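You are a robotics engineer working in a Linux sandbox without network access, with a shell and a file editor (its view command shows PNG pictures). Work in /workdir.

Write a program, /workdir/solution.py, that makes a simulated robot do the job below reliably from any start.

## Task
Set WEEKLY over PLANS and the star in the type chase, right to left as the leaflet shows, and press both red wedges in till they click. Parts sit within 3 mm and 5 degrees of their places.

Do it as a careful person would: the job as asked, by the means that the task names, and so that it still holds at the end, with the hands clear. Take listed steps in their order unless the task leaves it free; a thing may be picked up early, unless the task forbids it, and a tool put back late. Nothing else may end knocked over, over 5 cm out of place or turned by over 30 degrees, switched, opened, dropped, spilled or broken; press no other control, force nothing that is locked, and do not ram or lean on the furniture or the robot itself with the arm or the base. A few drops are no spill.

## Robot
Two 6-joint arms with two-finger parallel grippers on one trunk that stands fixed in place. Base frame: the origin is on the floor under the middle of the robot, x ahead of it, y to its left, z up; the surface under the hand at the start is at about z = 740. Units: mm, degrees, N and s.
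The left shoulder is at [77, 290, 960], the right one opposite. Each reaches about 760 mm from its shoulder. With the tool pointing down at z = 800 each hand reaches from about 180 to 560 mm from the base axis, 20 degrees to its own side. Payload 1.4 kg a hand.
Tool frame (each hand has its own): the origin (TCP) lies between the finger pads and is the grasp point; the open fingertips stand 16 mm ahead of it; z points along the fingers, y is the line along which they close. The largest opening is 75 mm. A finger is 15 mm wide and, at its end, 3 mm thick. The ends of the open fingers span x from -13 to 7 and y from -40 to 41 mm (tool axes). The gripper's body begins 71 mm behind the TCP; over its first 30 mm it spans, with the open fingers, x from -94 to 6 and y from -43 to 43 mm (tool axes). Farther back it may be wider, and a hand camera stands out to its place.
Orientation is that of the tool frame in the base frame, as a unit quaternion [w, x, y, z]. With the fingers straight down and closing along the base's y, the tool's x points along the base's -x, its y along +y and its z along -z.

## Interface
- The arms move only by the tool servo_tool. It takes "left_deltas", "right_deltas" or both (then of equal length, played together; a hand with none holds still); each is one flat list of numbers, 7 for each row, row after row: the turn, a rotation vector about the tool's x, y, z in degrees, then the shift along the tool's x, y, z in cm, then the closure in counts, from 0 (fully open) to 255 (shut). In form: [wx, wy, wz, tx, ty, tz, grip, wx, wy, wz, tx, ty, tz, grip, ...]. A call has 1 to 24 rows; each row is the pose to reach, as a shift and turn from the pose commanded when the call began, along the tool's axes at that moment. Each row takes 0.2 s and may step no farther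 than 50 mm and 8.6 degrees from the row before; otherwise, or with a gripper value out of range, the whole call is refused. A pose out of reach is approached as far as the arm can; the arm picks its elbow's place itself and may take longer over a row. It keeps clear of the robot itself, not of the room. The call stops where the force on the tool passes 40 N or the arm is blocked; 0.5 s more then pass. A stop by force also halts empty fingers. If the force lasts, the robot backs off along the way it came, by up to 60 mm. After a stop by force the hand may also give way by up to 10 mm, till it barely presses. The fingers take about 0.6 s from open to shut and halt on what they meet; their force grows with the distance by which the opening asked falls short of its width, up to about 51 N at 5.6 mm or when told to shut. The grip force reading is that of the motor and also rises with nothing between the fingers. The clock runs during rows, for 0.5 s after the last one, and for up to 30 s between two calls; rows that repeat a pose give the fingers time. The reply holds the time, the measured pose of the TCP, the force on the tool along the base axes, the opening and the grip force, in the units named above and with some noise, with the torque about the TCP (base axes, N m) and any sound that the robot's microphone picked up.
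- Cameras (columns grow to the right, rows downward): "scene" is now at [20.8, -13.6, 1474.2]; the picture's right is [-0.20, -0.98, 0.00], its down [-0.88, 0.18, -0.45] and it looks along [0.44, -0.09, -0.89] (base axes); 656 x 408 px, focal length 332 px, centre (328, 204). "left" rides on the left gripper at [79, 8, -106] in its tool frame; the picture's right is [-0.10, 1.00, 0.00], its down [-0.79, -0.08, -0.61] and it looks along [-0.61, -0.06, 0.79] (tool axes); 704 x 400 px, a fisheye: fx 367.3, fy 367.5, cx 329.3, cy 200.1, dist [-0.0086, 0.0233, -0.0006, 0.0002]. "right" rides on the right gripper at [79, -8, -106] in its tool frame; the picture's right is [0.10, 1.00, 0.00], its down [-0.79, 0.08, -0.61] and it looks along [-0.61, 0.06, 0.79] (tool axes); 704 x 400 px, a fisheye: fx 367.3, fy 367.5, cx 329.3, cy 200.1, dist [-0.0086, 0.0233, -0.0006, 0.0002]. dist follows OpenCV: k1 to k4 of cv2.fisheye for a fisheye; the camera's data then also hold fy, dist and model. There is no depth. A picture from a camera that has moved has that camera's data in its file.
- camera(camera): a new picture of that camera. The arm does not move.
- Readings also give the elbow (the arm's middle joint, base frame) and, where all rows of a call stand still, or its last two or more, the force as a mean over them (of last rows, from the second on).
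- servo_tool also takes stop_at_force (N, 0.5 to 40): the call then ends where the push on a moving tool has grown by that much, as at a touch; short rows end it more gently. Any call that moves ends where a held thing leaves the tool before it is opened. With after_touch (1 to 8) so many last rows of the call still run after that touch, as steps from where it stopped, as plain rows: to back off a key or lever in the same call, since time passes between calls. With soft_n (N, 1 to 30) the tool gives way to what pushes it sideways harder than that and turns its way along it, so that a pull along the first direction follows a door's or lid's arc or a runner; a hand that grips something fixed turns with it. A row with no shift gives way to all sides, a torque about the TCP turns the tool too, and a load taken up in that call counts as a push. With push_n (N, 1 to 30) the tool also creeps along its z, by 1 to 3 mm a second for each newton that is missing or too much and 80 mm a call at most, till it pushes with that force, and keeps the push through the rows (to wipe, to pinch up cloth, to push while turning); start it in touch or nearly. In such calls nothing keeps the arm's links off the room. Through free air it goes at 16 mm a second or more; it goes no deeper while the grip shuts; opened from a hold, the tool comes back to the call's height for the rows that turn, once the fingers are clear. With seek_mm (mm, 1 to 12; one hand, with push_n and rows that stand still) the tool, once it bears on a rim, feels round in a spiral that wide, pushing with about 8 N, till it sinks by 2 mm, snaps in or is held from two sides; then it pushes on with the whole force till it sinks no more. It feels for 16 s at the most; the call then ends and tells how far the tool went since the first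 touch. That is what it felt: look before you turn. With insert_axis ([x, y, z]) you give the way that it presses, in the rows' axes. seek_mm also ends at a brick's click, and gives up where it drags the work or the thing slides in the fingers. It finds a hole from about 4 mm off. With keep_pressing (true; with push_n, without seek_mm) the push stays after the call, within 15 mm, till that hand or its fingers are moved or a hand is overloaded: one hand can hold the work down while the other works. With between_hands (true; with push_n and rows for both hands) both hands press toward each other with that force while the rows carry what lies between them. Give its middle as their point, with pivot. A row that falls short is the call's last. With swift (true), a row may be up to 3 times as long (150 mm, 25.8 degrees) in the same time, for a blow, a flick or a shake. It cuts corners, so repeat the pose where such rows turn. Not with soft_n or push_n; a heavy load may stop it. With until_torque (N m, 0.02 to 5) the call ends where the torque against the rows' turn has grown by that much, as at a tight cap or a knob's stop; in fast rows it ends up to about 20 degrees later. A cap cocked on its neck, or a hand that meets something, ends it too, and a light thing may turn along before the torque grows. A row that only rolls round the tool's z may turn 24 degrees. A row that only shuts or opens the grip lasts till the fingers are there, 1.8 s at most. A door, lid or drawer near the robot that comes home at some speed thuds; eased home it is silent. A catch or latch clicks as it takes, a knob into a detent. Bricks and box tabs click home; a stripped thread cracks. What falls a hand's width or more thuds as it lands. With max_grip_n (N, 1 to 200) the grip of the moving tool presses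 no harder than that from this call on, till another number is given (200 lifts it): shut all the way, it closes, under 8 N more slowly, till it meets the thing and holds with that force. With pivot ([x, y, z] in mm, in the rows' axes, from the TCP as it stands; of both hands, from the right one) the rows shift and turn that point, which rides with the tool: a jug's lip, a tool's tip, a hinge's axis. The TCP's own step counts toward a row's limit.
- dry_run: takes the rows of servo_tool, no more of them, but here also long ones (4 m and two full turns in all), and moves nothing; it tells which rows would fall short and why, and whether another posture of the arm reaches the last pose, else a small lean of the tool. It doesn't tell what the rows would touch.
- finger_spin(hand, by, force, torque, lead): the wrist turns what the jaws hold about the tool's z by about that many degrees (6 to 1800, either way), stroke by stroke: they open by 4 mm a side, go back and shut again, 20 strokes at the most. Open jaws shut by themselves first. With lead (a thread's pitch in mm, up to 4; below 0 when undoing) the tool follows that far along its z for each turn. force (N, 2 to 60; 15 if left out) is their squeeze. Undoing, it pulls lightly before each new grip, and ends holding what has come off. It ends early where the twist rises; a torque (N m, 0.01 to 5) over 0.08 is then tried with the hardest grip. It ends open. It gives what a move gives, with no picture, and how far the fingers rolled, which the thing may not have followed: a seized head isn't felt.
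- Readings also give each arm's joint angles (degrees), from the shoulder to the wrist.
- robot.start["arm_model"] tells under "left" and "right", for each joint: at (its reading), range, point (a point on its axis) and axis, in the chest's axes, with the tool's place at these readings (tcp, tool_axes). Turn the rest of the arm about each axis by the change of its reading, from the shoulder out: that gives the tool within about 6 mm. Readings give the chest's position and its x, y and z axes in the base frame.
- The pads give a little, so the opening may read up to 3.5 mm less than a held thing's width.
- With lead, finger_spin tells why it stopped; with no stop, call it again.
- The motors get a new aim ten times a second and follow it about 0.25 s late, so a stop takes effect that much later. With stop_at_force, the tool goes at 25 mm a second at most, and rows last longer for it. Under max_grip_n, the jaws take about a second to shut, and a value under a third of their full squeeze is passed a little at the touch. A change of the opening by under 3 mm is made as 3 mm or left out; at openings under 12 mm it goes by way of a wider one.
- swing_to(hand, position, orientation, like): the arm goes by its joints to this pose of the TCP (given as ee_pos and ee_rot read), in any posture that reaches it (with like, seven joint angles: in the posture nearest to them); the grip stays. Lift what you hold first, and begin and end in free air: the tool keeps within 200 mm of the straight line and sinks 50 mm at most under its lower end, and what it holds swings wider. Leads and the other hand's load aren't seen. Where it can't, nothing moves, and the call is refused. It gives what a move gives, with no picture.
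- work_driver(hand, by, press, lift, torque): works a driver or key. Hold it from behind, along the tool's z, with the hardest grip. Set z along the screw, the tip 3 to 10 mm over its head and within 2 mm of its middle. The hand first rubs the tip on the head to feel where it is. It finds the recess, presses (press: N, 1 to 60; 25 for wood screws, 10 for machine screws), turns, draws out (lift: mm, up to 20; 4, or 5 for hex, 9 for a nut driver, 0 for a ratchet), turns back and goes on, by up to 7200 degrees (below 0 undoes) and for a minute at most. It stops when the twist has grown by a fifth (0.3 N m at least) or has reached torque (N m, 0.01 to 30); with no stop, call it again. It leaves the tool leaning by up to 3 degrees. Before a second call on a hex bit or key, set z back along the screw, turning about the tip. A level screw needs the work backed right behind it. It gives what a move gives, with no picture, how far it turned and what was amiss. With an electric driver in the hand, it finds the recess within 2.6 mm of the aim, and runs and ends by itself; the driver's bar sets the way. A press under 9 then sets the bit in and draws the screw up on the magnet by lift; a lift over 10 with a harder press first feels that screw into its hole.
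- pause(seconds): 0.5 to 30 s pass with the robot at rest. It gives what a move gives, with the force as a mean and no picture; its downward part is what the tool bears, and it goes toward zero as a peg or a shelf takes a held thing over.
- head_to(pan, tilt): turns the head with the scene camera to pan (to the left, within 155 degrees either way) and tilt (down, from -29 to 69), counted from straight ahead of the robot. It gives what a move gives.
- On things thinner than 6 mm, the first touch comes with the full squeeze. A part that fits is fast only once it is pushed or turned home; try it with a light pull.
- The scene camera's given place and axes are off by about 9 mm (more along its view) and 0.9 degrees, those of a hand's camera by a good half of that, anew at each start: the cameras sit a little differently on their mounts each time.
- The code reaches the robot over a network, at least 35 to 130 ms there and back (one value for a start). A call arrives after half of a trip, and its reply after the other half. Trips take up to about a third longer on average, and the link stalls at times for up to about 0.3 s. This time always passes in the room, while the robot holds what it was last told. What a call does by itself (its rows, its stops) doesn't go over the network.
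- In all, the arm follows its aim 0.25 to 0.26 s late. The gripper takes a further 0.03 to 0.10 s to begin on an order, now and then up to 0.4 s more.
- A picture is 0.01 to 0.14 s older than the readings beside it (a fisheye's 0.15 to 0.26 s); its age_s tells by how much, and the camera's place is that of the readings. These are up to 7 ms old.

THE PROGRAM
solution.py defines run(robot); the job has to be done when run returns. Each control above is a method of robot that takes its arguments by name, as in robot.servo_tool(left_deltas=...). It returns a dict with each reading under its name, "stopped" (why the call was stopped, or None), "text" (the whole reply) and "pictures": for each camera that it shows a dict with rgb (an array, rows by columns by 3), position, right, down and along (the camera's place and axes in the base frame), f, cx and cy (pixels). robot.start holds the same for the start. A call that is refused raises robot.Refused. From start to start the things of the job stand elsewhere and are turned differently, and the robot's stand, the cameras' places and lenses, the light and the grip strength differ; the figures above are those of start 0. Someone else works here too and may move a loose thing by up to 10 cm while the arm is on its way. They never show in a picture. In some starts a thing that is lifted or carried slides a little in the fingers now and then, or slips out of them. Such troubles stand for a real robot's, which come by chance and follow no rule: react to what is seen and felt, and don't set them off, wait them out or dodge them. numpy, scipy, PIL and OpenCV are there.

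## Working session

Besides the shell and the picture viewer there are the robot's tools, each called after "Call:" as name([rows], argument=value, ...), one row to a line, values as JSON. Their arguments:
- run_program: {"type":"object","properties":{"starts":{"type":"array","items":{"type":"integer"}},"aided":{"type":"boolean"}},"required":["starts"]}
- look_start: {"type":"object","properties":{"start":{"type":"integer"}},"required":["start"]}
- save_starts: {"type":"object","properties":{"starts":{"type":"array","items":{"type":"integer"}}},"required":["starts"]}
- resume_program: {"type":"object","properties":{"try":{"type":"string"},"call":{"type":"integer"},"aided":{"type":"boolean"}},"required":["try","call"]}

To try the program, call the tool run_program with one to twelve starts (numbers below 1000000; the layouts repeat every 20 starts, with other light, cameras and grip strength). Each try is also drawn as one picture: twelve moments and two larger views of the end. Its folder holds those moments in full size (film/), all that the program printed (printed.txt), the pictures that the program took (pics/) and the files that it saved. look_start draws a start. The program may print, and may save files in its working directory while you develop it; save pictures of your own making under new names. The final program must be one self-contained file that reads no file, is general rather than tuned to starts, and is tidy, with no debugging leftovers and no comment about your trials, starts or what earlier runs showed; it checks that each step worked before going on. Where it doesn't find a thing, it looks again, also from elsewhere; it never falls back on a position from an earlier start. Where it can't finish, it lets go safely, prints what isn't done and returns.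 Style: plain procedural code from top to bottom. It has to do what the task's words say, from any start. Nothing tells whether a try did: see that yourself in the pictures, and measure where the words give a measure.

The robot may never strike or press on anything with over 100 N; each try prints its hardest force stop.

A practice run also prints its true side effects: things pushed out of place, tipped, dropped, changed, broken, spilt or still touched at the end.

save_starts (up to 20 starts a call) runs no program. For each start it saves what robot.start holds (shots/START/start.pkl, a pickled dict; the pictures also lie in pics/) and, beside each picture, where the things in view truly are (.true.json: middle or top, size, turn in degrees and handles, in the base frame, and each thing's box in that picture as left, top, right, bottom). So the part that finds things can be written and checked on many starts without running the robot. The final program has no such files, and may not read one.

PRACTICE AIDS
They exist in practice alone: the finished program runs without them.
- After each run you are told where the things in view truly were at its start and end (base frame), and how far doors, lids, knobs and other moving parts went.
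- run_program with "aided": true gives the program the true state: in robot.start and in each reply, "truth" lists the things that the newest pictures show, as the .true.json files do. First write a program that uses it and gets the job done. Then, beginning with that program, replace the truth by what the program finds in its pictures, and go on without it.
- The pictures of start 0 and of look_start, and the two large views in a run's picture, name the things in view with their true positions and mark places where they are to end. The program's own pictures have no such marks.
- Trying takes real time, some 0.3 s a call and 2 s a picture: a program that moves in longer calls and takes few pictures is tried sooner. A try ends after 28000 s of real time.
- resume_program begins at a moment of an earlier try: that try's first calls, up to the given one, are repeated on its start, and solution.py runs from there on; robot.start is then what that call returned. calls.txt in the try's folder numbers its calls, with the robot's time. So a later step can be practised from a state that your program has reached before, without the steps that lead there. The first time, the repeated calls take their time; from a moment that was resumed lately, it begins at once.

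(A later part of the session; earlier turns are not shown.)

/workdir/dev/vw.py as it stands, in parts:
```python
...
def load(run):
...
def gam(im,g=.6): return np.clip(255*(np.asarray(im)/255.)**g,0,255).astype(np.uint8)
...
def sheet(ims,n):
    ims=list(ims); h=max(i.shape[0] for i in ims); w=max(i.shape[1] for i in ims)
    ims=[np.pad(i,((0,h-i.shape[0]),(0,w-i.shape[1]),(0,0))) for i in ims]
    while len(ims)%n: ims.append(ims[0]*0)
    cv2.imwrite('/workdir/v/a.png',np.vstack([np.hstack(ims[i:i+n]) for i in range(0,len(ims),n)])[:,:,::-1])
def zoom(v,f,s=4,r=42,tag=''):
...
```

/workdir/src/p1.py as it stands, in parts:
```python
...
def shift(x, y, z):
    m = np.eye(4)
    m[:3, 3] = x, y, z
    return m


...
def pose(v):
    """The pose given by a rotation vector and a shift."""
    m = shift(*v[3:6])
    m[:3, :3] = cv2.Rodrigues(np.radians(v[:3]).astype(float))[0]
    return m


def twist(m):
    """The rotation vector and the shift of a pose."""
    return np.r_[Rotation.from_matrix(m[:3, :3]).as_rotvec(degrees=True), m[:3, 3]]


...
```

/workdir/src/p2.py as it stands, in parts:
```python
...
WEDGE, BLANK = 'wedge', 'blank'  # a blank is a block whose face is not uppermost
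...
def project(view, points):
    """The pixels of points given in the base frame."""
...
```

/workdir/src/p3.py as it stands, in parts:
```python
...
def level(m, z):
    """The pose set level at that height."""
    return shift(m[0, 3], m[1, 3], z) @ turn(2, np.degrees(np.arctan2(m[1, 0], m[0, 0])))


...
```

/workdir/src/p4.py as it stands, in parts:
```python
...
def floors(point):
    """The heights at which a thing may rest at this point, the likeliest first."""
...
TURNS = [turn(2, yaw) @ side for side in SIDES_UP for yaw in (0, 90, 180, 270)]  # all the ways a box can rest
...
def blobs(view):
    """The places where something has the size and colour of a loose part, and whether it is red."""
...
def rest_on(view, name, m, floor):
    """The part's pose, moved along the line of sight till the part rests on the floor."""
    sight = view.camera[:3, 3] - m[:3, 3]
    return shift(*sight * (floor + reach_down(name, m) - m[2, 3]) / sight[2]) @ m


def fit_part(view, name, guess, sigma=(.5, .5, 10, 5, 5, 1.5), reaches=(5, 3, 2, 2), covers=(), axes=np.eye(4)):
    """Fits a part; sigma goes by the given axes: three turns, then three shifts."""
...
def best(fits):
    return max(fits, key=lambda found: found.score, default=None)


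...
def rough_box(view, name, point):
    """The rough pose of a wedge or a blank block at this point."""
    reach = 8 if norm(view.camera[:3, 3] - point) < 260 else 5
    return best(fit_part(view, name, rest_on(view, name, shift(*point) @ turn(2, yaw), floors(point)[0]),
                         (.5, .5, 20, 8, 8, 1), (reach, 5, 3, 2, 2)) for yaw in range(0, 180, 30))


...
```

Call:
run_program(starts=[10,7,0,18], aided=true)

```text
start 10: the program crashed; ended at 679 s after 315 calls; force stops 0; side effects: none; picture: runs/014_start10/film.png
truly, at the start (base frame, mm): type chase middle [380.0, -7.0, 750.0], turned 39.0 degrees; letter w type block middle [325.0, 207.0, 758.0], turned -130.0 degrees; letter e type block middle [447.0, -384.0, 758.0], turned 92.0 degrees; letter e type block middle [425.0, 170.0, 758.0], turned -74.0 degrees; letter k type block middle [311.0, -314.0, 758.0], turned 63.0 degrees; letter l type block middle [396.0, -379.0, 758.0], turned -20.0 degrees; letter y type block middle [204.0, 317.0, 758.0], turned 157.0 degrees; letter p type block middle [409.0, 216.0, 758.0], turned 57.0 degrees; letter l type block middle [292.0, -425.0, 758.0], turned 29.0 degrees; letter a type block middle [401.0, -432.0, 758.0], turned -35.0 degrees; letter n type block middle [418.0, 261.0, 758.0], turned -84.0 degrees; letter s type block middle [295.0, -222.0, 758.0], turned -9.0 degrees; star type block middle [338.0, 343.0, 758.0], turned -21.0 degrees; locking wedge middle [296.0, 359.0, 755.0], turned -52.0 degrees; locking wedge middle [221.0, 197.0, 756.0], turned 14.0 degrees; letter r type block middle [246.0, -400.0, 758.0], turned -96.0 degrees
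truly, at the end (base frame, mm): type chase middle [380.0, -7.0, 750.0], turned 39.0 degrees; letter w type block middle [410.0, 51.0, 762.0], turned 40.0 degrees; letter e type block middle [376.0, 24.0, 762.0], turned 40.0 degrees; letter e type block middle [391.0, 36.0, 762.0], turned 40.0 degrees; letter k type block middle [359.0, 11.0, 762.0], turned 40.0 degrees; letter l type block middle [396.0, -379.0, 758.0], turned -20.0 degrees; letter y type block middle [327.0, -17.0, 766.0], turned 40.0 degrees; letter p type block middle [409.0, 216.0, 758.0], turned 57.0 degrees; letter l type block middle [343.0, -2.0, 762.0], turned 40.0 degrees; letter a type block middle [401.0, -432.0, 758.0], turned -35.0 degrees; letter n type block middle [418.0, 261.0, 758.0], turned -84.0 degrees; letter s type block middle [295.0, -222.0, 758.0], turned -9.0 degrees; star type block middle [338.0, 343.0, 758.0], turned -21.0 degrees; locking wedge middle [296.0, 359.0, 755.0], turned -52.0 degrees; locking wedge middle [221.0, 197.0, 756.0], turned 14.0 degrees; letter r type block middle [246.0, -400.0, 758.0], turned -96.0 degrees
Traceback (most recent call last):
  File "solution.py", line 1674, in run
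    try: run_job(Logged(robot))
         ~~~~~~~^^^^^^^^^^^^^^^
  File "solution.py", line 1619, in run_job
    go_on()
    ~~~~~^^
  File "solution.py", line 1623, in go_on
    set_all(PLACES[:-2])
    ~~~~~~~^^^^^^^^^^^^^
  File "solution.py", line 1609, in set_all
    fill(name, line, index)
    ~~~~^^^^^^^^^^^^^^^^^^^
  File "solution.py", line 1600, in fill
    raise RuntimeError(f'the {name} of {LINES[line]} could not be set')
RuntimeError: the Y of WEEKLY could not be set

start 7: the program ran to its end; ended at 1230 s after 588 calls; force stops 0; side effects: none; picture: runs/014_start7/film.png
truly, at the start (base frame, mm): type chase middle [375.0, -50.0, 750.0], turned 170.0 degrees; letter w type block middle [440.0, 277.0, 758.0], turned 87.0 degrees; letter e type block middle [497.0, -468.0, 758.0], turned -29.0 degrees; letter e type block middle [413.0, 321.0, 758.0], turned 40.0 degrees; letter k type block middle [348.0, -369.0, 758.0], turned 5.0 degrees; letter l type block middle [500.0, -280.0, 758.0], turned -68.0 degrees; letter y type block middle [426.0, 163.0, 758.0], turned -13.0 degrees; letter p type block middle [424.0, 55.0, 752.0], turned 88.0 degrees; letter l type block middle [557.0, -380.0, 758.0], turned -50.0 degrees; letter a type block middle [468.0, -387.0, 758.0], turned -2.0 degrees; letter n type block middle [555.0, 282.0, 758.0], turned 96.0 degrees; letter s type block middle [562.0, -196.0, 749.0], turned 85.0 degrees; star type block middle [503.0, 258.0, 758.0], turned -33.0 degrees; locking wedge middle [392.0, 218.0, 756.0], turned -76.0 degrees; locking wedge middle [386.0, 128.0, 756.0], turned 40.0 degrees; letter r type block middle [363.0, -437.0, 758.0], turned -84.0 degrees
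truly, at the end (base frame, mm): type chase middle [375.0, -50.0, 750.0], turned 170.0 degrees; letter w type block middle [311.0, -65.0, 762.0], turned 170.0 degrees; letter e type block middle [335.0, -69.0, 762.0], turned 170.0 degrees; letter e type block middle [354.0, -73.0, 762.0], turned 170.0 degrees; letter k type block middle [374.0, -77.0, 762.0], turned 170.0 degrees; letter l type block middle [395.0, -81.0, 762.0], turned 170.0 degrees; letter y type block middle [414.0, -84.0, 762.0], turned 170.0 degrees; letter p type block middle [316.0, -14.0, 762.0], turned 170.0 degrees; letter l type block middle [335.0, -16.0, 762.0], turned 170.0 degrees; letter a type block middle [355.0, -20.0, 762.0], turned 170.0 degrees; letter n type block middle [378.0, -25.0, 762.0], turned -10.0 degrees; letter s type block middle [399.0, -29.0, 762.0], turned 170.0 degrees; star type block middle [421.0, -32.0, 762.0], turned 170.0 degrees; locking wedge middle [444.0, -37.0, 761.0], turned -11.0 degrees; locking wedge middle [435.0, -88.0, 761.0], turned -10.0 degrees; letter r type block middle [363.0, -437.0, 758.0], turned -84.0 degrees

start 0: the program ran to its end; ended at 889 s after 445 calls; force stops 0; side effects: none; picture: runs/014_start0/film.png
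truly, at the start (base frame, mm): type chase middle [412.0, -48.0, 750.0], turned -42.0 degrees; letter w type block middle [539.0, 335.0, 758.0], turned 117.0 degrees; letter e type block middle [409.0, -375.0, 758.0], turned -176.0 degrees; letter e type block middle [440.0, 332.0, 758.0], turned -119.0 degrees; letter k type block middle [366.0, -456.0, 758.0], turned 9.0 degrees; letter l type block middle [385.0, -334.0, 758.0], turned 100.0 degrees; letter y type block middle [333.0, 221.0, 758.0], turned -103.0 degrees; letter p type block middle [500.0, 161.0, 758.0], turned -67.0 degrees; letter l type block middle [486.0, -333.0, 758.0], turned -128.0 degrees; letter a type block middle [289.0, -317.0, 752.0], turned 96.0 degrees; letter n type block middle [388.0, 234.0, 758.0], turned -15.0 degrees; letter s type block middle [338.0, -234.0, 758.0], turned -124.0 degrees; star type block middle [547.0, 133.0, 758.0], turned 164.0 degrees; locking wedge middle [398.0, 344.0, 756.0], turned 134.0 degrees; locking wedge middle [347.0, 177.0, 756.0], turned 90.0 degrees; letter r type block middle [367.0, -417.0, 758.0], turned -86.0 degrees
truly, at the end (base frame, mm): type chase middle [411.0, -48.0, 750.0], turned -42.0 degrees; letter w type block middle [473.0, -70.0, 762.0], turned -42.0 degrees; letter e type block middle [456.0, -53.0, 762.0], turned -42.0 degrees; letter e type block middle [441.0, -40.0, 762.0], turned -42.0 degrees; letter k type block middle [426.0, -26.0, 762.0], turned -42.0 degrees; letter l type block middle [428.0, -98.0, 762.0], turned -42.0 degrees; letter y type block middle [395.0, 2.0, 762.0], turned -42.0 degrees; letter p type block middle [442.0, -111.0, 762.0], turned -42.0 degrees; letter l type block middle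 [410.0, -12.0, 762.0], turned -42.0 degrees; letter a type block middle [412.0, -84.0, 762.0], turned -42.0 degrees; letter n type block middle [395.0, -68.0, 762.0], turned -42.0 degrees; letter s type block middle [379.0, -54.0, 762.0], turned -42.0 degrees; star type block middle [362.0, -39.0, 762.0], turned -42.0 degrees; locking wedge middle [380.0, 15.0, 761.0], turned 138.0 degrees; locking wedge middle [345.0, -23.0, 761.0], turned 138.0 degrees; letter r type block middle [367.0, -417.0, 758.0], turned -86.0 degrees

start 18: the program crashed; ended at 676 s after 295 calls; force stops 0; side effects: none; picture: runs/014_start18/film.png
truly, at the start (base frame, mm): type chase middle [487.0, -88.0, 750.0], turned 145.0 degrees; letter w type block middle [386.0, 285.0, 758.0], turned 11.0 degrees; letter e type block middle [451.0, -437.0, 758.0], turned 68.0 degrees; letter e type block middle [592.0, 54.0, 750.0], turned 148.0 degrees; letter k type block middle [473.0, -375.0, 758.0], turned 0.0 degrees; letter l type block middle [596.0, -481.0, 752.0], turned 122.0 degrees; letter y type block middle [303.0, 165.0, 758.0], turned 108.0 degrees; letter p type block middle [493.0, 110.0, 758.0], turned -111.0 degrees; letter l type block middle [504.0, -455.0, 758.0], turned -133.0 degrees; letter a type block middle [543.0, -301.0, 758.0], turned -52.0 degrees; letter n type block middle [411.0, 147.0, 758.0], turned -109.0 degrees; letter s type block middle [412.0, -332.0, 758.0], turned -96.0 degrees; star type block middle [339.0, 116.0, 758.0], turned 164.0 degrees; locking wedge middle [408.0, 204.0, 756.0], turned -159.0 degrees; locking wedge middle [379.0, 48.0, 750.0], turned -151.0 degrees; letter m type block middle [452.0, -283.0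, 758.0], turned -96.0 degrees
truly, at the end (base frame, mm): type chase middle [487.0, -88.0, 750.0], turned 145.0 degrees; letter w type block middle [423.0, -75.0, 762.0], turned 145.0 degrees; letter e type block middle [443.0, -89.0, 762.0], turned 145.0 degrees; letter e type block middle [524.0, 246.0, 756.0], turned -89.0 degrees; letter k type block middle [473.0, -375.0, 758.0], turned 0.0 degrees; letter l type block middle [596.0, -481.0, 752.0], turned 122.0 degrees; letter y type block middle [303.0, 165.0, 758.0], turned 108.0 degrees; letter p type block middle [493.0, 110.0, 758.0], turned -111.0 degrees; letter l type block middle [504.0, -455.0, 758.0], turned -133.0 degrees; letter a type block middle [543.0, -301.0, 758.0], turned -52.0 degrees; letter n type block middle [411.0, 147.0, 758.0], turned -109.0 degrees; letter s type block middle [412.0, -332.0, 758.0], turned -96.0 degrees; star type block middle [339.0, 116.0, 758.0], turned 164.0 degrees; locking wedge middle [408.0, 204.0, 756.0], turned -159.0 degrees; locking wedge middle [379.0, 48.0, 750.0], turned -151.0 degrees; letter r type block middle [362.0, -419.0, 758.0], turned -91.0 degrees
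Traceback (most recent call last):
  File "solution.py", line 1674, in run
    try: run_job(Logged(robot))
         ~~~~~~~^^^^^^^^^^^^^^^
  File "solution.py", line 1619, in run_job
    go_on()
    ~~~~~^^
  File "solution.py", line 1623, in go_on
    set_all(PLACES[:-2])
    ~~~~~~~^^^^^^^^^^^^^
  File "solution.py", line 1609, in set_all
    fill(name, line, index)
    ~~~~^^^^^^^^^^^^^^^^^^^
  File "solution.py", line 1583, in fill
    parts = find(name)
  File "solution.py", line 1576, in find
    raise RuntimeError(f'the {name} is not to be found')
RuntimeError: the E is not to be found
```

```bash
cd /workdir; cat > dev/sm.py <<'E'
import sys,re
for d in sys.argv[1:]:
    L=open(d+'/notes.txt').read().split('\n')
    out=[]
    for l in L:
        w=l.split()
        if len(w)<4: continue
        k=w[3]
        if k=='=====': out.append('\n' if 0 else '| '+w[1]+' '+w[4]+w[5][0].upper()+' c'+w[6].split('.')[0]+('' if l.endswith('None') else ' STAGE'))
        elif k in('wiggled','dropped','crowded','inspect','bad','no','not','put'): out.append(k)
        elif k=='home':
            z=float(re.findall(r'-?\d+\.\d*',l.split('home')[1])[5]); out.append('h%.0f'%z)
        elif k=='!!': out.append('!!'+re.sub(r"servo_tool|None|heard: |[\[\]']",'',' '.join(w[4:])).strip()[:50])
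        elif k=='survey': out.append('s')
        elif k=='down':
            v=[float(x) for x in re.findall(r'-?\d+\.\d*',l.split('down')[1])]
            if max(map(abs,v[3:6]))>3: out.append('down%s'%v[3:6])
    print(d,' '.join(out))
E
python3 dev/sm.py runs/014_start*
```

```text
runs/014_start0 s s s s s s | #63 WL c9 STAGE put | #81 WR c0 h-1 | #102 ER c0 h1 | #119 EL c8 STAGE put | #139 ER c0 h1 | #160 KR c0 h-0 | #178 LR c0 h1 | #198 YL c2 h1 | #218 PL c2 h-0 | #238 LR c1 h-0 | #259 AR c1 h-0 | #281 NL c2 h1 | #299 SR c2 h-1 | #319 *L c10 STAGE put | #342 *R c1 h0 inspect inspect | #371 wedgeL c2 bad put inspect | #389 wedgeL c2 h12 wiggled h0 !!snap inspect inspect | #420 wedgeR c1 h0 !!snap
runs/014_start10 s s s s s s s s s s s | #86 WL c0 h-2 | #108 EL c0 h0 | #127 ER c0 h1 | #153 KR c0 h2 | #172 LR c0 h0 | #193 YL c14 STAGE put | #212 YL c2 h7 wiggled h8 wiggled s | #246 YL c2 not s | #252 YL c2 not s | #258 YL c2 not s | #264 YL c2 not s | #270 YL c2 not s | #276 YL c2 not s | #282 YL c2 not s | #288 YL c2 not s | #294 YL c2 not s | #300 YL c2 not s | #306 YL c2 not s | #312 YL c2 not
runs/014_start18 s s s s s s s s s s s s s s s s s | #104 WL c8 STAGE put | #126 WR c0 h-0 | #148 ER c1 h-0 inspect inspect inspect | #174 EL c32 STAGE put inspect inspect inspect | #205 EL c33 STAGE s s s s inspect inspect inspect s s s s s s s s s s s s s s s s s
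runs/014_start7 s s s s s s s s s s s s s s s s s | #100 WL c0 h-0 | #118 ER c8 STAGE put | #139 ER c1 h2 | #156 EL c8 STAGE put | #174 ER c1 h3 | #196 KR c8 STAGE put | #211 KR c0 h3 | #229 LR c0 h2 | #248 YL c8 STAGE put | #267 YR c1 h1 | #288 PL c0 h4 wiggled | #312 LR c9 STAGE put | #333 LR c1 h3 | #351 AR c9 STAGE put | #366 AR c1 h1 | #384 NL c2 h1 inspect inspect inspect | #419 SR c30 STAGE put inspect inspect inspect | #445 SR c15 STAGE put | #464 SR c2 h0 | #484 *L c8 STAGE put | #504 *L c1 h-1 inspect | #528 wedgeR c3 h2 !!snap inspect | #555 wedgeL c2 h11 wiggled h3 !!snap
```

```bash
cd /workdir; awk '$2=="#193",$2=="#258"' runs/014_start10/notes.txt | cut -c8-190; awk '$2=="#371",$2=="#419"' runs/014_start0/notes.txt | cut -c8-190
```

```text
#193 p45 chase 0.71 191.14 [-0.   0.1 -0.1  0.  -0.9 -0.1] [0.1 0.1 0.1]
#193 p45 RESULT L 0.53 [-0.3 -0.1  0.1 -2.4  0.2  0.1] 0.53 [-0.8 -0.4  0.2 -2.7  0.1  0.6] T[[ 1.  -2.9  0.2  0.5] tilt 0]
#193 p45 ===== Y left 14.25 [  0.1   0.2 157.8 201.1 315.7 756.8] lean 30.01 [  0.    0.   90.  300.  308.  757.5]
#198 p46 sight 0.73 [ 0.3  1.6 -0.9  3.2 -1.7  2.8] T[[ 0.1 -5.3 -0.7 -1.7] tilt 0]
#202 p46 down [ 0.2 -0.5 -0.1 -0.2  0.3 -0.3]
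#203 p46 grip 23.10 [ 0.  -0.8 -0.1 -1.2  0.4 -1.1]
#206 p47 inhand 0.34 [-0.  -1.6  0.  -1.1 -0.1  0.2] 0.50 [ 0.  -1.7 -0.1 -0.9 -0.8  4.6] T[[-0.6 -2.6 -3.9 -0.5] tilt 2]
#208 p47 put [ 0.6  0.9  0.8  1.9 -2.2 -2.9]
#212 p48 ===== Y left 2.29 [ -0.3   0.4  89.5 296.7 309.2 758.4] lean 12.43 None
#215 p49 sight 0.78 [ 0.5 -1.5  0.7 -1.   0.5  1.9] T[[-0.2 -1.2 -3.8 -2.3] tilt 0]
#218 p49 down [-0.1  0.2 -0.3  0.   1.2  0.7]
#219 p49 grip 23.20 [-0.   0.1 -0.2  0.   0.9  0.7]
#222 p50 inhand 0.68 [-0.1 -0.6  0.3 -0.3  0.6 -0.7] 0.68 [-0.1 -0.8  0.2 -0.2  0.5 -0.8] T[[1.2 2.  0.1 0.5] tilt 1]
#222 p50 chase 0.69 163.40 [ 0.1 -0.1 -0.1 -0.9  2.4 -0.5] [0.1 0.1 0.2]
#223 p50 over [-0.  -0.3 -0.   0.4  0.6 -0.3]
#224 p50 home [ 4.   1.4 -0.3 -7.  18.5  7.4] [-3.9, 5.0, 9.5]
#225 p50 wiggled [ 3.7  1.  -0.2 -7.6 16.1  7. ] [-3.2, 3.9, 10.2]
#229 p51 inhand 0.78 [-0.  -0.3  0.1  0.1 -0.  -0.2] 0.79 [-0.   0.   0.2  0.4 -0.1 -0.8] T[[ 1.2  0.8 -0.3  0.5] tilt 2]
#229 p51 chase 0.67 153.25 [-0.1 -0.1  0.3  1.8 -0.3  1.6] [0.1 0.1 0.3]
#233 p51 settle [-0.6 -0.2  0.   0.7  0.5  2.2] [ 0.   0.4  0.   0.  -0.4  0. ] [-0. -0.  0. -0. -0.  0.] [-0.   1.6 -0.2  0.  -1.   0.1]
#234 p51 settle [-0.6 -0.2  0.1  0.7  0.5  2.1] [ 0.   0.3  0.   0.  -0.3  0. ] [-0. -0.  0. -0. -0.  0.] [-0.   1.6 -0.2  0.  -1.   0. ]
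#234 p51 over [ 0.6  0.2 -0.1 -0.6 -0.4 -1.9]
#235 p51 home [ -6.8  -0.8   0.7  -0.3 -32.5   7.6] [4.2, -5.2, 3.7]
#236 p51 wiggled [ -2.   -0.3   0.4  -3.4 -10.4   4.9] [-1.7, 1.7, 6.1]
#237 p51 slide [-1.6 -0.5  0.1  2.3 -8.3  5.4] [-7.2, -1.0, 3.6]
#241 p52 chase 0.77 162.04 [ 0.1  0.1 -0.1 -0.9  0.2 -0.3] [0.1 0.1 0.2]
#241 p52 RESULT Y 0.11 [ 0.2  0.1 -0.1 -0.6  0.2 -0. ] 0.13 [ 0.3 -1.4  2.1 -0.2  0.8  9.4] T[[ 1.  -2.9 -0.5  4.5] tilt 55]
#244 p53 chase 0.58 256.68 [-0.3  0.2 -0.1  0.4 -2.7 -2.1] [0.1 0.1 0.2]
#244 p53 RESULT Y 0.16 [ 0.1  0.4  0.  -2.8  0.5 -0.1] 0.25 [11.3 -2.5  0.9 -2.2  0.2  7.2] T[[ 1.  -2.9 -0.5  4.5] tilt 55]
#246 p54 survey left [269.3  21.1 957.8] 17.80 S wedge P A M L R * T wedge N Y
#246 p54 ===== Y left 2.33 [ -0.1   0.   40.4 320.5 -12.1 761.9] lean 12.04 None
#249 p55 not there
#252 p56 survey left [269.3  21.1 957.8] 19.60 S wedge P A M L R * T wedge N Y
#252 p56 ===== Y left 2.33 [ -0.    0.   41.2 321.1 -11.7 761.9] lean 12.04 None
#255 p57 not there
#258 p58 survey left [269.3  21.1 957.8] 18.20 S wedge P A M L R * T wedge N Y
#371 p73 inspect wedge left [(np.float64(1.07), [0, 0, 1]), (np.float64(0.75), [-1, 0, 0]), (np.float64(0.67), [1, 0, 0]), (np.float64(0.59), [0, 1, 0])]
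#371 p73 ===== wedge left 2.00 [ -0.3   0.1 -89.  347.2 174.7 756.7] lean 0.28 None
#374 p74 sight 0.48 [-0.2  0.5 -1.2 -1.1  0.  -0. ] T[[-179.7   -1.2   -0.2   -0.7] tilt 0]
#376 p74 down [-0.  -0.1 -0.2  0.2  1.3  1.2]
#377 p74 grip 23.10 [-0.  -0.1  0.2  0.3  1.3  1.5]
#380 p75 inhand 0.28 [-0.   0.5  0.   0.1 -0.1  0.4] 0.44 [ -0.  -11.1   0.   -0.9  -0.    2.8] T[[-179.4   -1.9   -0.1   -0.2] tilt 0]
#380 p75 chase 0.57 118.22 [ 0.1 -0.   0.  -0.4  0.5 -0.5] [0.1 0.1 0.3]
#380 p75 bad grip [  -0.1 -169.    -0.    -5.3   -0.    15. ]
#383 p75 put [ 0.1 -0.  -0.1 -0.4  1.  -0.6]
#389 p77 inspect wedge left [(np.float64(0.61), [0, 0, 1]), (np.float64(0.46), [0, 0, 1]), (np.float64(0.37), [1, 0, 0]), (np.float64(0.34), [-1, 0, 0])]
#389 p77 ===== wedge left 2.00 [ -0.3   0.  -45.2 397.7 343.6 756.2] lean 0.29 None
#391 p78 sight 0.67 [-0.7  0.1 -0.2 -0.7 -0.1  0.5] T[[179.5   0.6   0.6  -0.7] tilt 0]
#395 p78 down [-0.3 -0.   0.2 -0.7 -0.2  0.2]
#396 p78 grip 23.10 [-0.3 -0.   0.2 -0.4  0.1  0.2]
#399 p79 inhand 0.31 [ 0.   0.5 -0.  -0.4 -0.1  0.1] 0.41 [ 0.  -9.1 -0.   6.5 -0.   4.6] T[[179.9  -1.8  -0.3  -0.6] tilt 0]
#399 p79 chase 0.57 129.54 [ 0.   0.1 -0.  -0.1 -0.4 -0.1] [0.1 0.1 0.3]
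#400 p79 over [ 0.2 -0.4 -0.2 -1.2 -0.2 -1.7]
#401 p79 home [ 0.  -0.9 -0.2  3.9 -0.7 12.4] [-0.8, 0.6, 10.7]
#402 p79 wiggled [-0.2 -0.9 -0.   3.7 -0.4 12.4] [-0.7, 0.4, 9.5]
#406 p80 inhand 0.17 [-0.  -0.3 -0.   0.1 -0.  -0. ] 0.32 [ 0.   8.5 -0.  -7.5 -0.1 -3.6] T[[179.8  -8.1  -0.5  -4.7] tilt 9]
#406 p80 chase 0.46 72.27 [ 0.1  0.1  0.3 -1.7  1.3  0.1] [0.2 0.2 0.5]
#408 p80 over [ 0.6  0.2 -0.   0.9 -0.4 -0.8]
#409 p80 home [ 0.1 -0.2 -0.4  1.1 -0.9  0.5] [-0.5, -0.8, 11.4]
#410 p80 press 12 [-0.1 -0.2  0.4 -0.8 -0.4 -0. ] [1.3, -0.8, 14.1]
#411 p80 !! servo_tool None ['heard: snap']
#411 p80 press 17 [-0.2 -0.2  0.4 -0.8 -0.6  1.2] [-1.8, 1.5, 16.8]
#417 p82 inspect wedge left [(np.float64(0.55), [0, 0, 1]), (np.float64(0.46), [0, 0, 1]), (np.float64(0.42), [-1, 0, 0]), (np.float64(0.41), [1, 0, 0])]
#420 p83 inspect wedge left [(np.float64(1.19), [0, 0, 1]), (np.float64(0.74), [-1, 0, 0]), (np.float64(0.65), [1, 0, 0]), (np.float64(0.59), [-1, 0, 0])]
#420 p83 ===== wedge right 1.50 [  0.    0.2 -41.2 311.8  34.  751. ] lean 0.21 None
#426 p84 sight 0.61 [-0.2 -0.7  0.7  0.6  0.8  3. ] T[[179.4  -2.6   0.2  -3. ] tilt 0]
#428 p84 down [ 0.  -0.   0.2  0.4 -1.3 -0.4]
#429 p84 grip 23.10 [ 0.1  0.1  0.2  0.3 -1.3  0.2]
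#432 p85 inhand 0.11 [-0.   0.1  0.  -0.3  0.2  0. ] 0.51 [ 0.  -0.2  0.1  1.   0.7 -2.5] T[[179.5  -2.2   1.1  -3.2] tilt 1]
#432 p85 chase 0.66 62.58 [-0.  -0.1 -0.4  2.3 -1.2  1.1] [0.2 0.2 0.3]
#433 p85 over [-0.1  0.1 -0.3 -0.4 -0.5  0.9]
#434 p85 home [ 0.  -0.2  0.4  0.7  1.2  0.2] [-2.9, -3.1, 6.6]
#435 p85 press 12 [-0.1  0.1 -0.2  0.3 -0.9  0.6] [-0.1, 0.1, 12.8]
#436 p85 !! servo_tool None ['heard: snap']
#436 p85 press 17 [ 0.   0.1 -0.5 -0.8 -0.9  1.9] [1.3, 0.7, 16.6]
#443 p87 chase 0.68 178.45 [-0.   0.   0.  -0.  -0.1 -0.5] [0.1 0.1 0.2]
#443 p87 RESULT W 0.61 [ 0.4 -0.5 -0.1  0.2 -0.1 -0. ] 0.63 [ 2.2 -1.9  0.1  0.9  0.9 -1.3] T[[ 0.   0.2 -0.9  0.5] tilt 0]
#443 p87 RESULT E 0.54 [ 0.2  0.2 -0.3  0.5  0.   0.1] 0.56 [-0.6  2.1 -1.4 -0.7 -1.5  2.9] T[[0.  0.6 0.3 0.5] tilt 0]
#443 p87 RESULT E 0.56 [ 0.4  0.2  0.1  0.5 -0.1  0.1] 0.57 [ 1.5  2.1  0.8  0.2 -0.1  0.5] T[[ 0.   0.6 -0.   0.5] tilt 0]
#443 p87 RESULT K 0.53 [-0.2 -0.  -0.   0.1  0.3  0.3] 0.46 [ 6.1 -0.1  0.5  0.1  1.9 -0.4] T[[0.  1.1 0.3 0.5] tilt 0]
#443 p87 RESULT L 0.42 [-0.  -0.   0.1 -0.4  0.1  0.1] 0.43 [ 7.4  1.1  0.3 -0.7  0.1  4. ] T[[ 0.  -0.1  0.   0.5] tilt 0]
#443 p87 RESULT Y 0.67 [-0.  -0.4  0.4 -0.9  0.1  0. ] 0.67 [ 8.9 -1.8 -0.8 -0.9  2.1 -1.3] T[[ 0.  -0.7  0.4  0.5] tilt 0]
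#443 p87 RESULT P 0.64 [ 0.8 -0.1  0.2 -0.2  0.2  0.1] 0.67 [ 2.2  1.8  1.1 -2.2 -0.7  4.3] T[[ 0.  -0.  -0.   0.5] tilt 0]
#443 p87 RESULT L 0.60 [ 0.3  0.1 -0.1 -0.6  0.3  0.2] 0.62 [ 0.7  2.7  0.5 -1.2  0.2  0.9] T[[ 0.  -0.2  0.3  0.5] tilt 0]
#443 p87 RESULT A 0.61 [ 1.1 -0.1  0.4 -1.1  0.2  0.1] 0.65 [ 1.9 -1.   0.4 -1.2 -0.1  1.3] T[[ 0.  -0.8 -0.   0.5] tilt 0]
#443 p87 RESULT N 0.70 [ 0.7 -0.4 -0.1 -0.8  0.3  0.3] 0.73 [ 1.5 -1.6 -0.5 -0.8 -0.2  2.4] T[[ 0.  -0.3  0.5  0.5] tilt 0]
#443 p87 RESULT S 0.61 [ 0.8  0.1  0.  -0.7  0.3 -0. ] 0.61 [ 1.2  0.3  0.3 -0.7  0.2  0.5] T[[ 0.  -0.1  0.2  0.5] tilt 0]
#443 p87 RESULT * 0.76 [ 0.9  0.  -0.2 -0.8  0.2 -0.1] 0.76 [ 1.2  1.1  0.  -1.1  0.4 -0.9] T[[ 0.  -0.3 -0.   0.5] tilt 0]
#443 p87 RESULT wedge 0.60 [-0.3 -0.  -0.  -0.4  0.  -0.1] 0.62 [-2.3  0.8  0.4  0.2 -1.8  2.9] T[[180.    0.1   0.    0.5] tilt 0]
#443 p87 RESULT wedge 0.65 [-0.2  0.1 -0.1 -0.4 -0.   0. ] 0.69 [ 3.1  1.8 -0.2  1.2 -2.   7.7] T[[180.   -0.4   0.5   0.5] tilt 0]
```

```bash
cd /workdir; awk '$2=="#165",$2=="#245"' runs/014_start18/notes.txt | sed 's/np.float64//g' | cut -c8-200 | head -50
```

```text
(no output)
```

```bash
cd /workdir; cat dev/vw.py
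```

```text
import sys,pickle,time,glob,os; sys.path.insert(0,'/workdir/dev')
exec(''.join(open(f).read() for f in sorted(glob.glob('/workdir/src/p[0-9].py'))))
np.set_printoptions(precision=2,suppress=True,linewidth=170)
def note(*a): pass
def load(run):
    d=pickle.load(open(glob.glob(f'/workdir/runs/{run}*/views.pkl')[0],'rb')); V=[None]
    S.arms={h:SimpleNamespace(**a) for h,a in d['arms'].items()}; S.set={}; S.parts=[]; S.votes=np.zeros((len(MAP_Y),len(MAP_X),3),int); S.back=S.paper=np.full(len(MAP_Y),1e3)
    class L:
        def __len__(s): return len(d['views'])+1
        def __getitem__(s,i):
            e=d['views'][i-1]; v=make_view(dict(e['lens'],rgb=cv2.imdecode(e['jpg'],1)),e['camera'])
            for k in ('hand','q','tool','width','extra'):
                if k in e: setattr(v,k,e[k])
            if 'hand' in e: hide_fingers(v,2)
            return v
    return L()
def gam(im,g=.6): return np.clip(255*(np.asarray(im)/255.)**g,0,255).astype(np.uint8)
def over(v,extra=None,s=1.,crop=None,tag='',fingers=False):
    im=cv2.resize(gam(v.rgb),None,fx=s,fy=s,interpolation=cv2.INTER_CUBIC)
    for name,m in (getattr(v,'extra',[]) if extra is None else extra):
        if m is None: continue
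        rows=(chase_model if name=='chase' else part_model(name))(v,(inv(m)@v.camera)[:3,3])
        px,n,f,w,seen=find_edges(v,m,rows,2,v.hidden)
        for u,ff,ww,se in zip(px,f,w,seen):
            if se: cv2.circle(im,tuple(int(x) for x in (u+.5)*s),1 if s>1.2 else 0,(0,255,0) if ww>.3 and abs(ff)<.7 else (255,0,255),-1)
    if fingers:
        for c in finger_chains(v.hand,v.width): cv2.polylines(im,[((project(v,place(v.tool,c))+.5)*s).astype(np.int32)],False,(0,200,255))
    if crop: im=im[int(crop[1]*s):int(crop[3]*s),int(crop[0]*s):int(crop[2]*s)].copy()
    cv2.putText(im,str(tag),(4,16),0,.55,(255,255,0),2); return im
def sheet(ims,n):
    ims=list(ims); h=max(i.shape[0] for i in ims); w=max(i.shape[1] for i in ims)
    ims=[np.pad(i,((0,h-i.shape[0]),(0,w-i.shape[1]),(0,0))) for i in ims]
    while len(ims)%n: ims.append(ims[0]*0)
    cv2.imwrite('/workdir/v/a.png',np.vstack([np.hstack(ims[i:i+n]) for i in range(0,len(ims),n)])[:,:,::-1])
def zoom(v,f,s=4,r=42,tag=''):
    c=project(v,f.pose[:3,3]).astype(int); x0,y0=max(0,c[0]-r),max(0,c[1]-r)
    im=cv2.resize(gam(v.rgb[y0:y0+2*r,x0:x0+2*r],.5),None,fx=s,fy=s,interpolation=cv2.INTER_CUBIC)
    rows=part_model(f.name,f.pose[2,:3])(v,(inv(f.pose)@v.camera)[:3,3])
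    px,n,fo,w,seen=find_edges(v,f.pose,rows,2,v.hidden)
    for u,nn,ff,ww,se in zip(px-[x0,y0],n,fo,w,seen):
        if se:
            a=tuple(int(x) for x in (u+.5)*s); cv2.circle(im,a,1,(0,255,0) if ww>.5 else (255,255,0) if ww>.1 else (255,0,255),-1)
            if ww>.1: cv2.line(im,a,tuple(int(x) for x in (u+.5+ff*nn)*s),(0,255,255))
    cv2.putText(im,f'{tag} {f.name} {f.share:.2f}',(4,16),0,.55,(255,255,0),2); return im
if __name__=='__main__':
    V=load(sys.argv[1]); I=[int(x) for x in sys.argv[2].split(',')]; s=float(sys.argv[3]) if len(sys.argv)>3 else 1
    crop=eval(sys.argv[4]) if len(sys.argv)>4 else (80,0,600,320)
    sheet([over(V[i],s=s,crop=crop,tag=i,fingers=len(sys.argv)>5) for i in I],max(1,int(1700/((crop[2]-crop[0])*s))))
```

```bash
cd /workdir; export OMP_NUM_THREADS=1; sed -n '/#148 .*=====/,$p' runs/014_start18/notes.txt | sed 's/np.float64//g' | cut -c8-200 | sed -n 9,38p; python3 dev/vw.py 014_start0 75,79,80,85 3 "(200,100,470,290)"
```

```text
#164 p44 slide [-0.1 -0.3  0.1  0.9 -0.3  1. ] [6.8, -2.4, 0.2]
#168 p45 chase 0.66 232.16 [ 0.1  0.  -0.2 -1.   1.1  0.3] [0.1 0.  0.1]
#168 p45 RESULT E 0.72 [-0.4 -0.   0.2 -0.  -0.4  0.5] 0.74 [-0.6 -0.7  0.1  0.9 -0.3  2. ] T[[ 0.  -0.7  0.   0.5] tilt 0]
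#170 p46 inspect E right [((0.59), [-1, 0, 0]), ((0.44), [0, -1, 0]), ((0.43), [-1, 0, 0]), ((0.39), [1, 0, 0])]
#172 p47 inspect E right [((1.29), [-1, 0, 0]), ((1.11), [1, 0, 0]), ((1.02), [1, 0, 0]), ((0.83), [0, 0, -1])]
#174 p48 inspect E right [((1.82), [-1, 0, 0]), ((1.52), [1, 0, 0]), ((1.45), [1, 0, 0]), ((1.21), [0, 0, -1])]
#174 p48 ===== E left 32.56 [ 25.1  86.8 -25.1 590.4  53.5 750.8] lean 30.62 [-69.3  69.3  69.3 524.  260.  755.8]
#180 p49 sight 0.56 [-1.1 -1.4  0.1  0.3  0.6  2.5] T[[128.9   0.5   0.6  -1.5] tilt 90]
#184 p49 down [ 0.2 -0.3  0.1 -0.2 -0.2  0.7]
#185 p49 grip 23.00 [ 0.4 -0.7  0.1 -1.1 -0.7  1. ]
#189 p50 inhand 0.32 [ 0.1 -0.3  0.  -0.8  0.3  0.2] 0.57 [ 0.  -5.  -0.   3.5 -0.   9.7] T[[118.7   0.   -0.3   0.2] tilt 92]
#191 p50 put [-0.1  0.3  0.   0.9 -0.2  0.9]
#198 p52 inspect E left [((0.41), [1, 0, 0]), ((0.4), [-1, 0, 0]), ((0.34), [0, -1, 0]), ((0.34), [0, 1, 0])]
#201 p53 inspect E left [((0.72), [0, 0, -1]), ((0.61), [1, 0, 0]), ((0.6), [0, -1, 0]), ((0.58), [-1, 0, 0])]
#205 p54 inspect E left [((0.87), [0, 0, -1]), ((0.83), [1, 0, 0]), ((0.75), [-1, 0, 0]), ((0.72), [0, -1, 0])]
#205 p54 ===== E left 33.48 [-124.6 -129.8   -0.1  528.2  246.3  757.6] lean 40.00 [-100.     0.     0.   504.   292.   759.5]
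#208 p55 sight 0.46 [  0.9   0.2   2.3  -0.1 -10.3  -0.8] T[[-1.4  0.2  6.1  2.4] tilt 90]
#215 p55 settle [ 0.2 -0.5  0.2 -2.4 -0.3  0.1] [ 0.   0.   0.  -0.6  0.   0. ] [ 0.  -0.   0.1 -0.5 -0.1 -0.1] [-0.1  0.1 -0.2 -0.8  0.1 -0.3]
#215 p55 down [-0.   0.  -0.1  0.8  0.1  0.1]
#216 p55 grip 22.10 [-0.   0.1 -0.2  0.8  0.4  0.2]
#221 p56 survey left [459.7 312.4 942.7] 18.64 T K S Y P N wedge A M wedge * R L L blank
#223 p57 survey left [459.7 312.4 942.7] 59.05 T K S Y P N wedge A M wedge * R L L blank
#225 p58 survey left [380.8 221.2 899.8] 21.93 K S Y P N wedge A M * R L L wedge T blank
#227 p59 survey left [457.9 141.3 899.8] 1.89 K S wedge A M * R L L wedge Y T blank N P
#229 p60 inspect E left [((0.37), [-1, 0, 0]), ((0.36), [-1, 0, 0]), ((0.33), [0, 1, 0]), ((0.33), [0, 1, 0])]
#232 p61 inspect E left [((0.54), [-1, 0, 0]), ((0.49), [-1, 0, 0]), ((0.48), [1, 0, 0]), ((0.42), [0, 0, -1])]
#236 p62 inspect E left [((0.65), [-1, 0, 0]), ((0.63), [1, 0, 0]), ((0.62), [0, 0, -1]), ((0.62), [0, 0, -1])]
#240 p63 survey left [380.8 221.2 899.8] 119.70 K S wedge A M * R L L Y N P wedge T blank
#244 p64 survey left [368.1 -80.9 900.6] 109.12 K S * R L L Y N P wedge T blank wedge A M
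#247 p65 survey left [448.6 495.  899.8] 87.71 K S * R L L Y N P wedge T blank wedge A M blank
```

View /workdir/v/a.png

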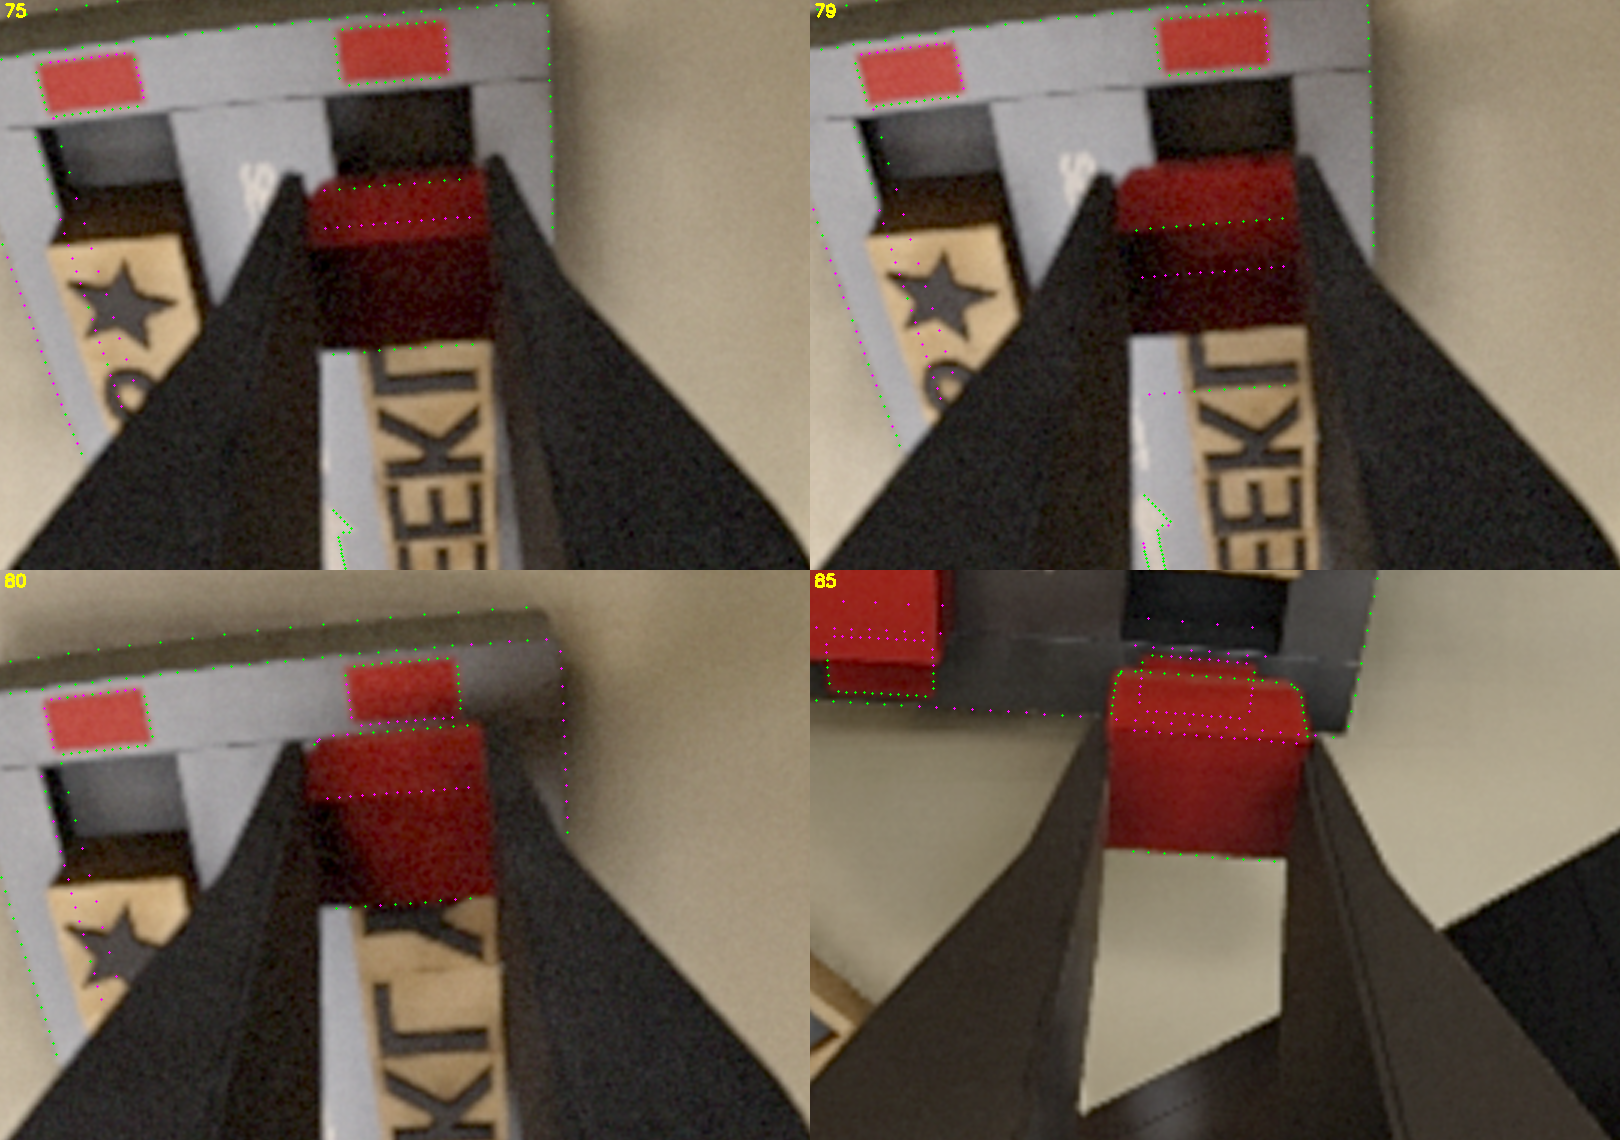

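```bash
cd /workdir; export OMP_NUM_THREADS=1; python3 - <<'E'
exec(open('/workdir/dev/vw.py').read().split("if __name__")[0])
V=load('014_start18')
ims=[]
for i in (46,47,48,51,52,53,54,55,60,61,62,59):
    v=V[i]; p=[590,54,750] if i<49 else [524,246,756]
    c=project(v,np.array(p,float)).astype(int); r=55; x0,y0=max(0,c[0]-r),max(0,c[1]-r)
    im=cv2.resize(gam(v.rgb[y0:y0+2*r,x0:x0+2*r],.6),None,fx=3.5,fy=3.5,interpolation=cv2.INTER_CUBIC)
    cv2.putText(im,str(i),(4,16),0,.55,(255,255,0),2); ims.append(im)
sheet(ims,4)
E
```

```text
(no output)
```

View /workdir/v/a.png

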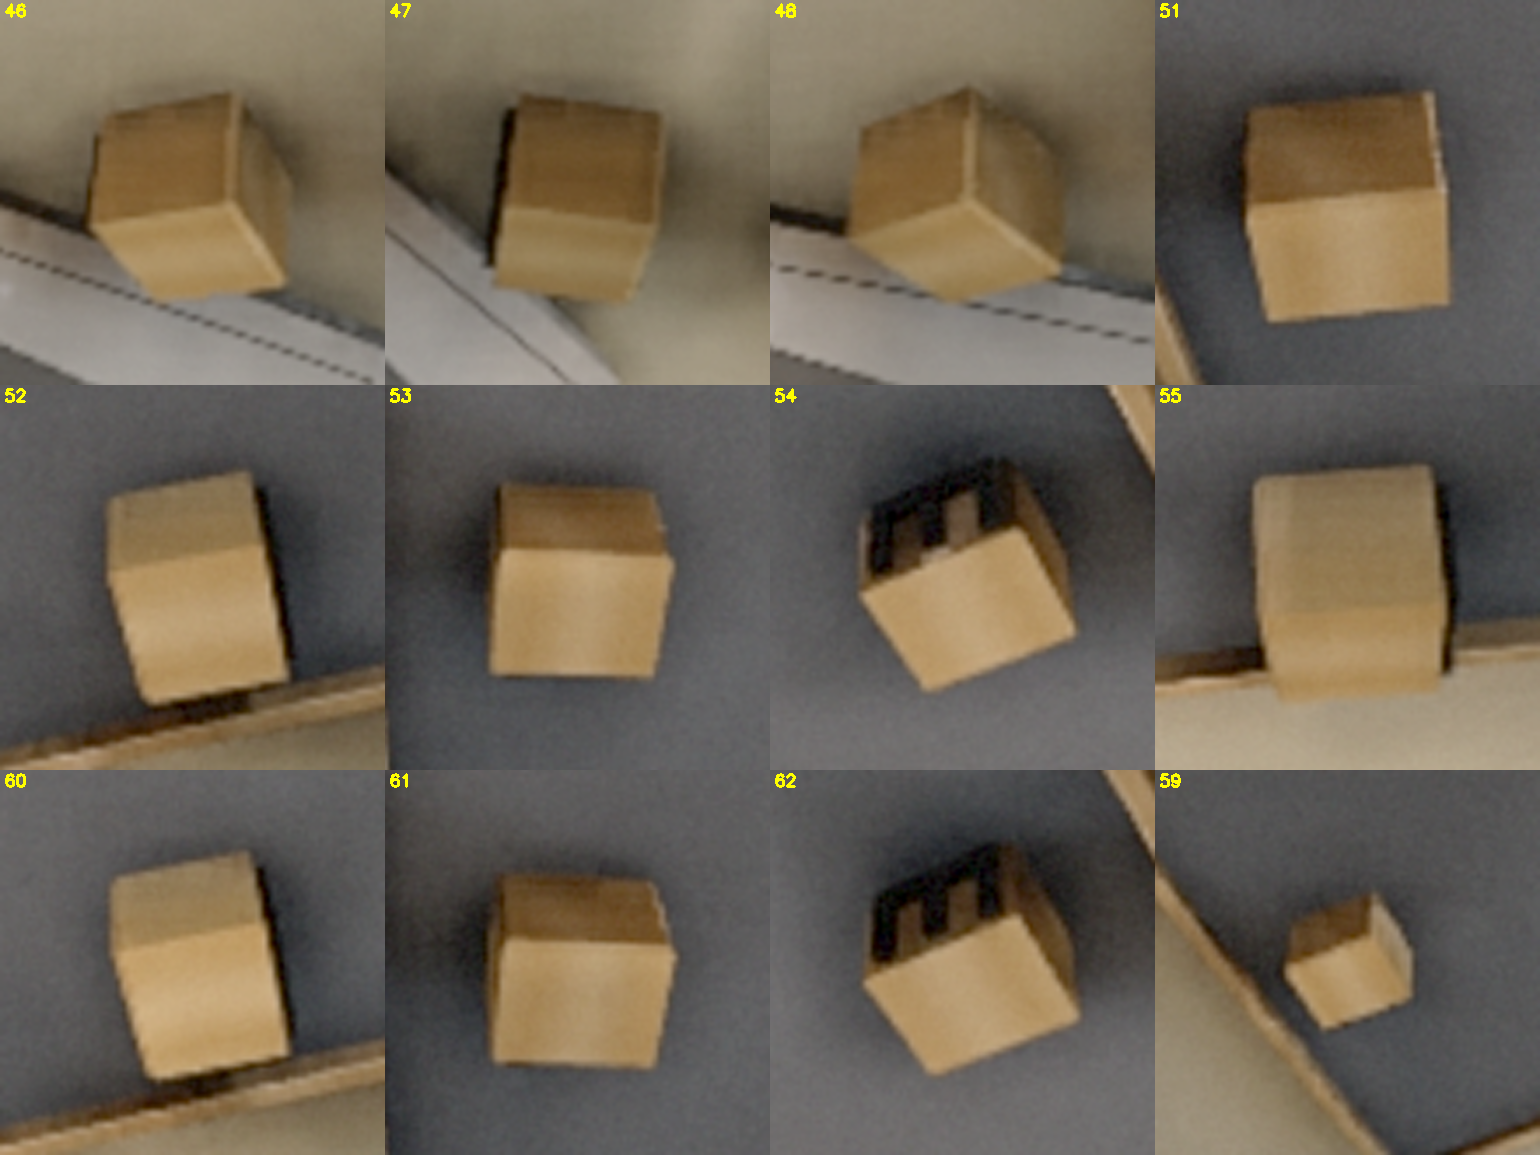

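```bash
cd /workdir; export OMP_NUM_THREADS=1; cat > dev/t5.py <<'E'
exec(open('/workdir/dev/vw.py').read().split("if __name__")[0])
import gzip
V=load('014_start18')
st=pickle.load(gzip.open(sorted(glob.glob('/workdir/runs/014_start18/snap_E12*'))[0])); vars(S).update(st)
ims=[]
name='E'; point=np.array([524,246,756.])
v=V[52]
near=[p for p,red in blobs(v) if norm((p-point)[:2])<22]; print(near, floors(near[0]))
box=rough_box(v,BLANK,near[0]); print(twist(box.pose),box.share); ims.append(zoom(v,box,3,60,'box'))
tops=TURNS[4:]; point=box.pose[:3,3]
guesses=[rest_on(v,name,level(box.pose,point[2])@m,floor) for floor in floors(point) for m in tops]
fits=[fit_part(v,name,g,(.5,.5,8,3,3,1)) for g in guesses]
for f in sorted(fits,key=lambda f:-f.share)[:3]: ims.append(zoom(v,f,3,60))
m=shift(524,246,755.8)@pose(np.array([-69.3,69.3,69.3,0,0,0]))
print(m)
for i in 52,53,54,55:
    f=best(fit_part(V[i],name,shift(x,y,0)@m,(.5,.5,8,3,3,1)) for x in (-4,0,4) for y in (-4,0,4)); ims.append(zoom(V[i],f,3,60,i)); print(twist(inv(m)@f.pose))
sheet(ims,4)
E
python3 dev/t5.py
```

```text
[array([534.94, 246.04, 757.  ])] [746, 740]
[ -0.09   0.08  90.28 530.69 246.16 756.86] 0.3924885973271473
[[ -0.   -1.   -0.  524. ]
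 [ -0.   -0.    1.  246. ]
 [ -1.    0.   -0.  755.8]
 [  0.    0.    0.    1. ]]
[ 0.4  -0.1  -0.25  0.56 -1.64  1.11]
[-1.28 -0.42  0.01  0.4  -0.71  1.23]
[ 1.22 -0.4  -0.03  0.11 -0.86  1.96]
[ 0.49 -0.   -0.12 -0.   -2.85  0.68]
```

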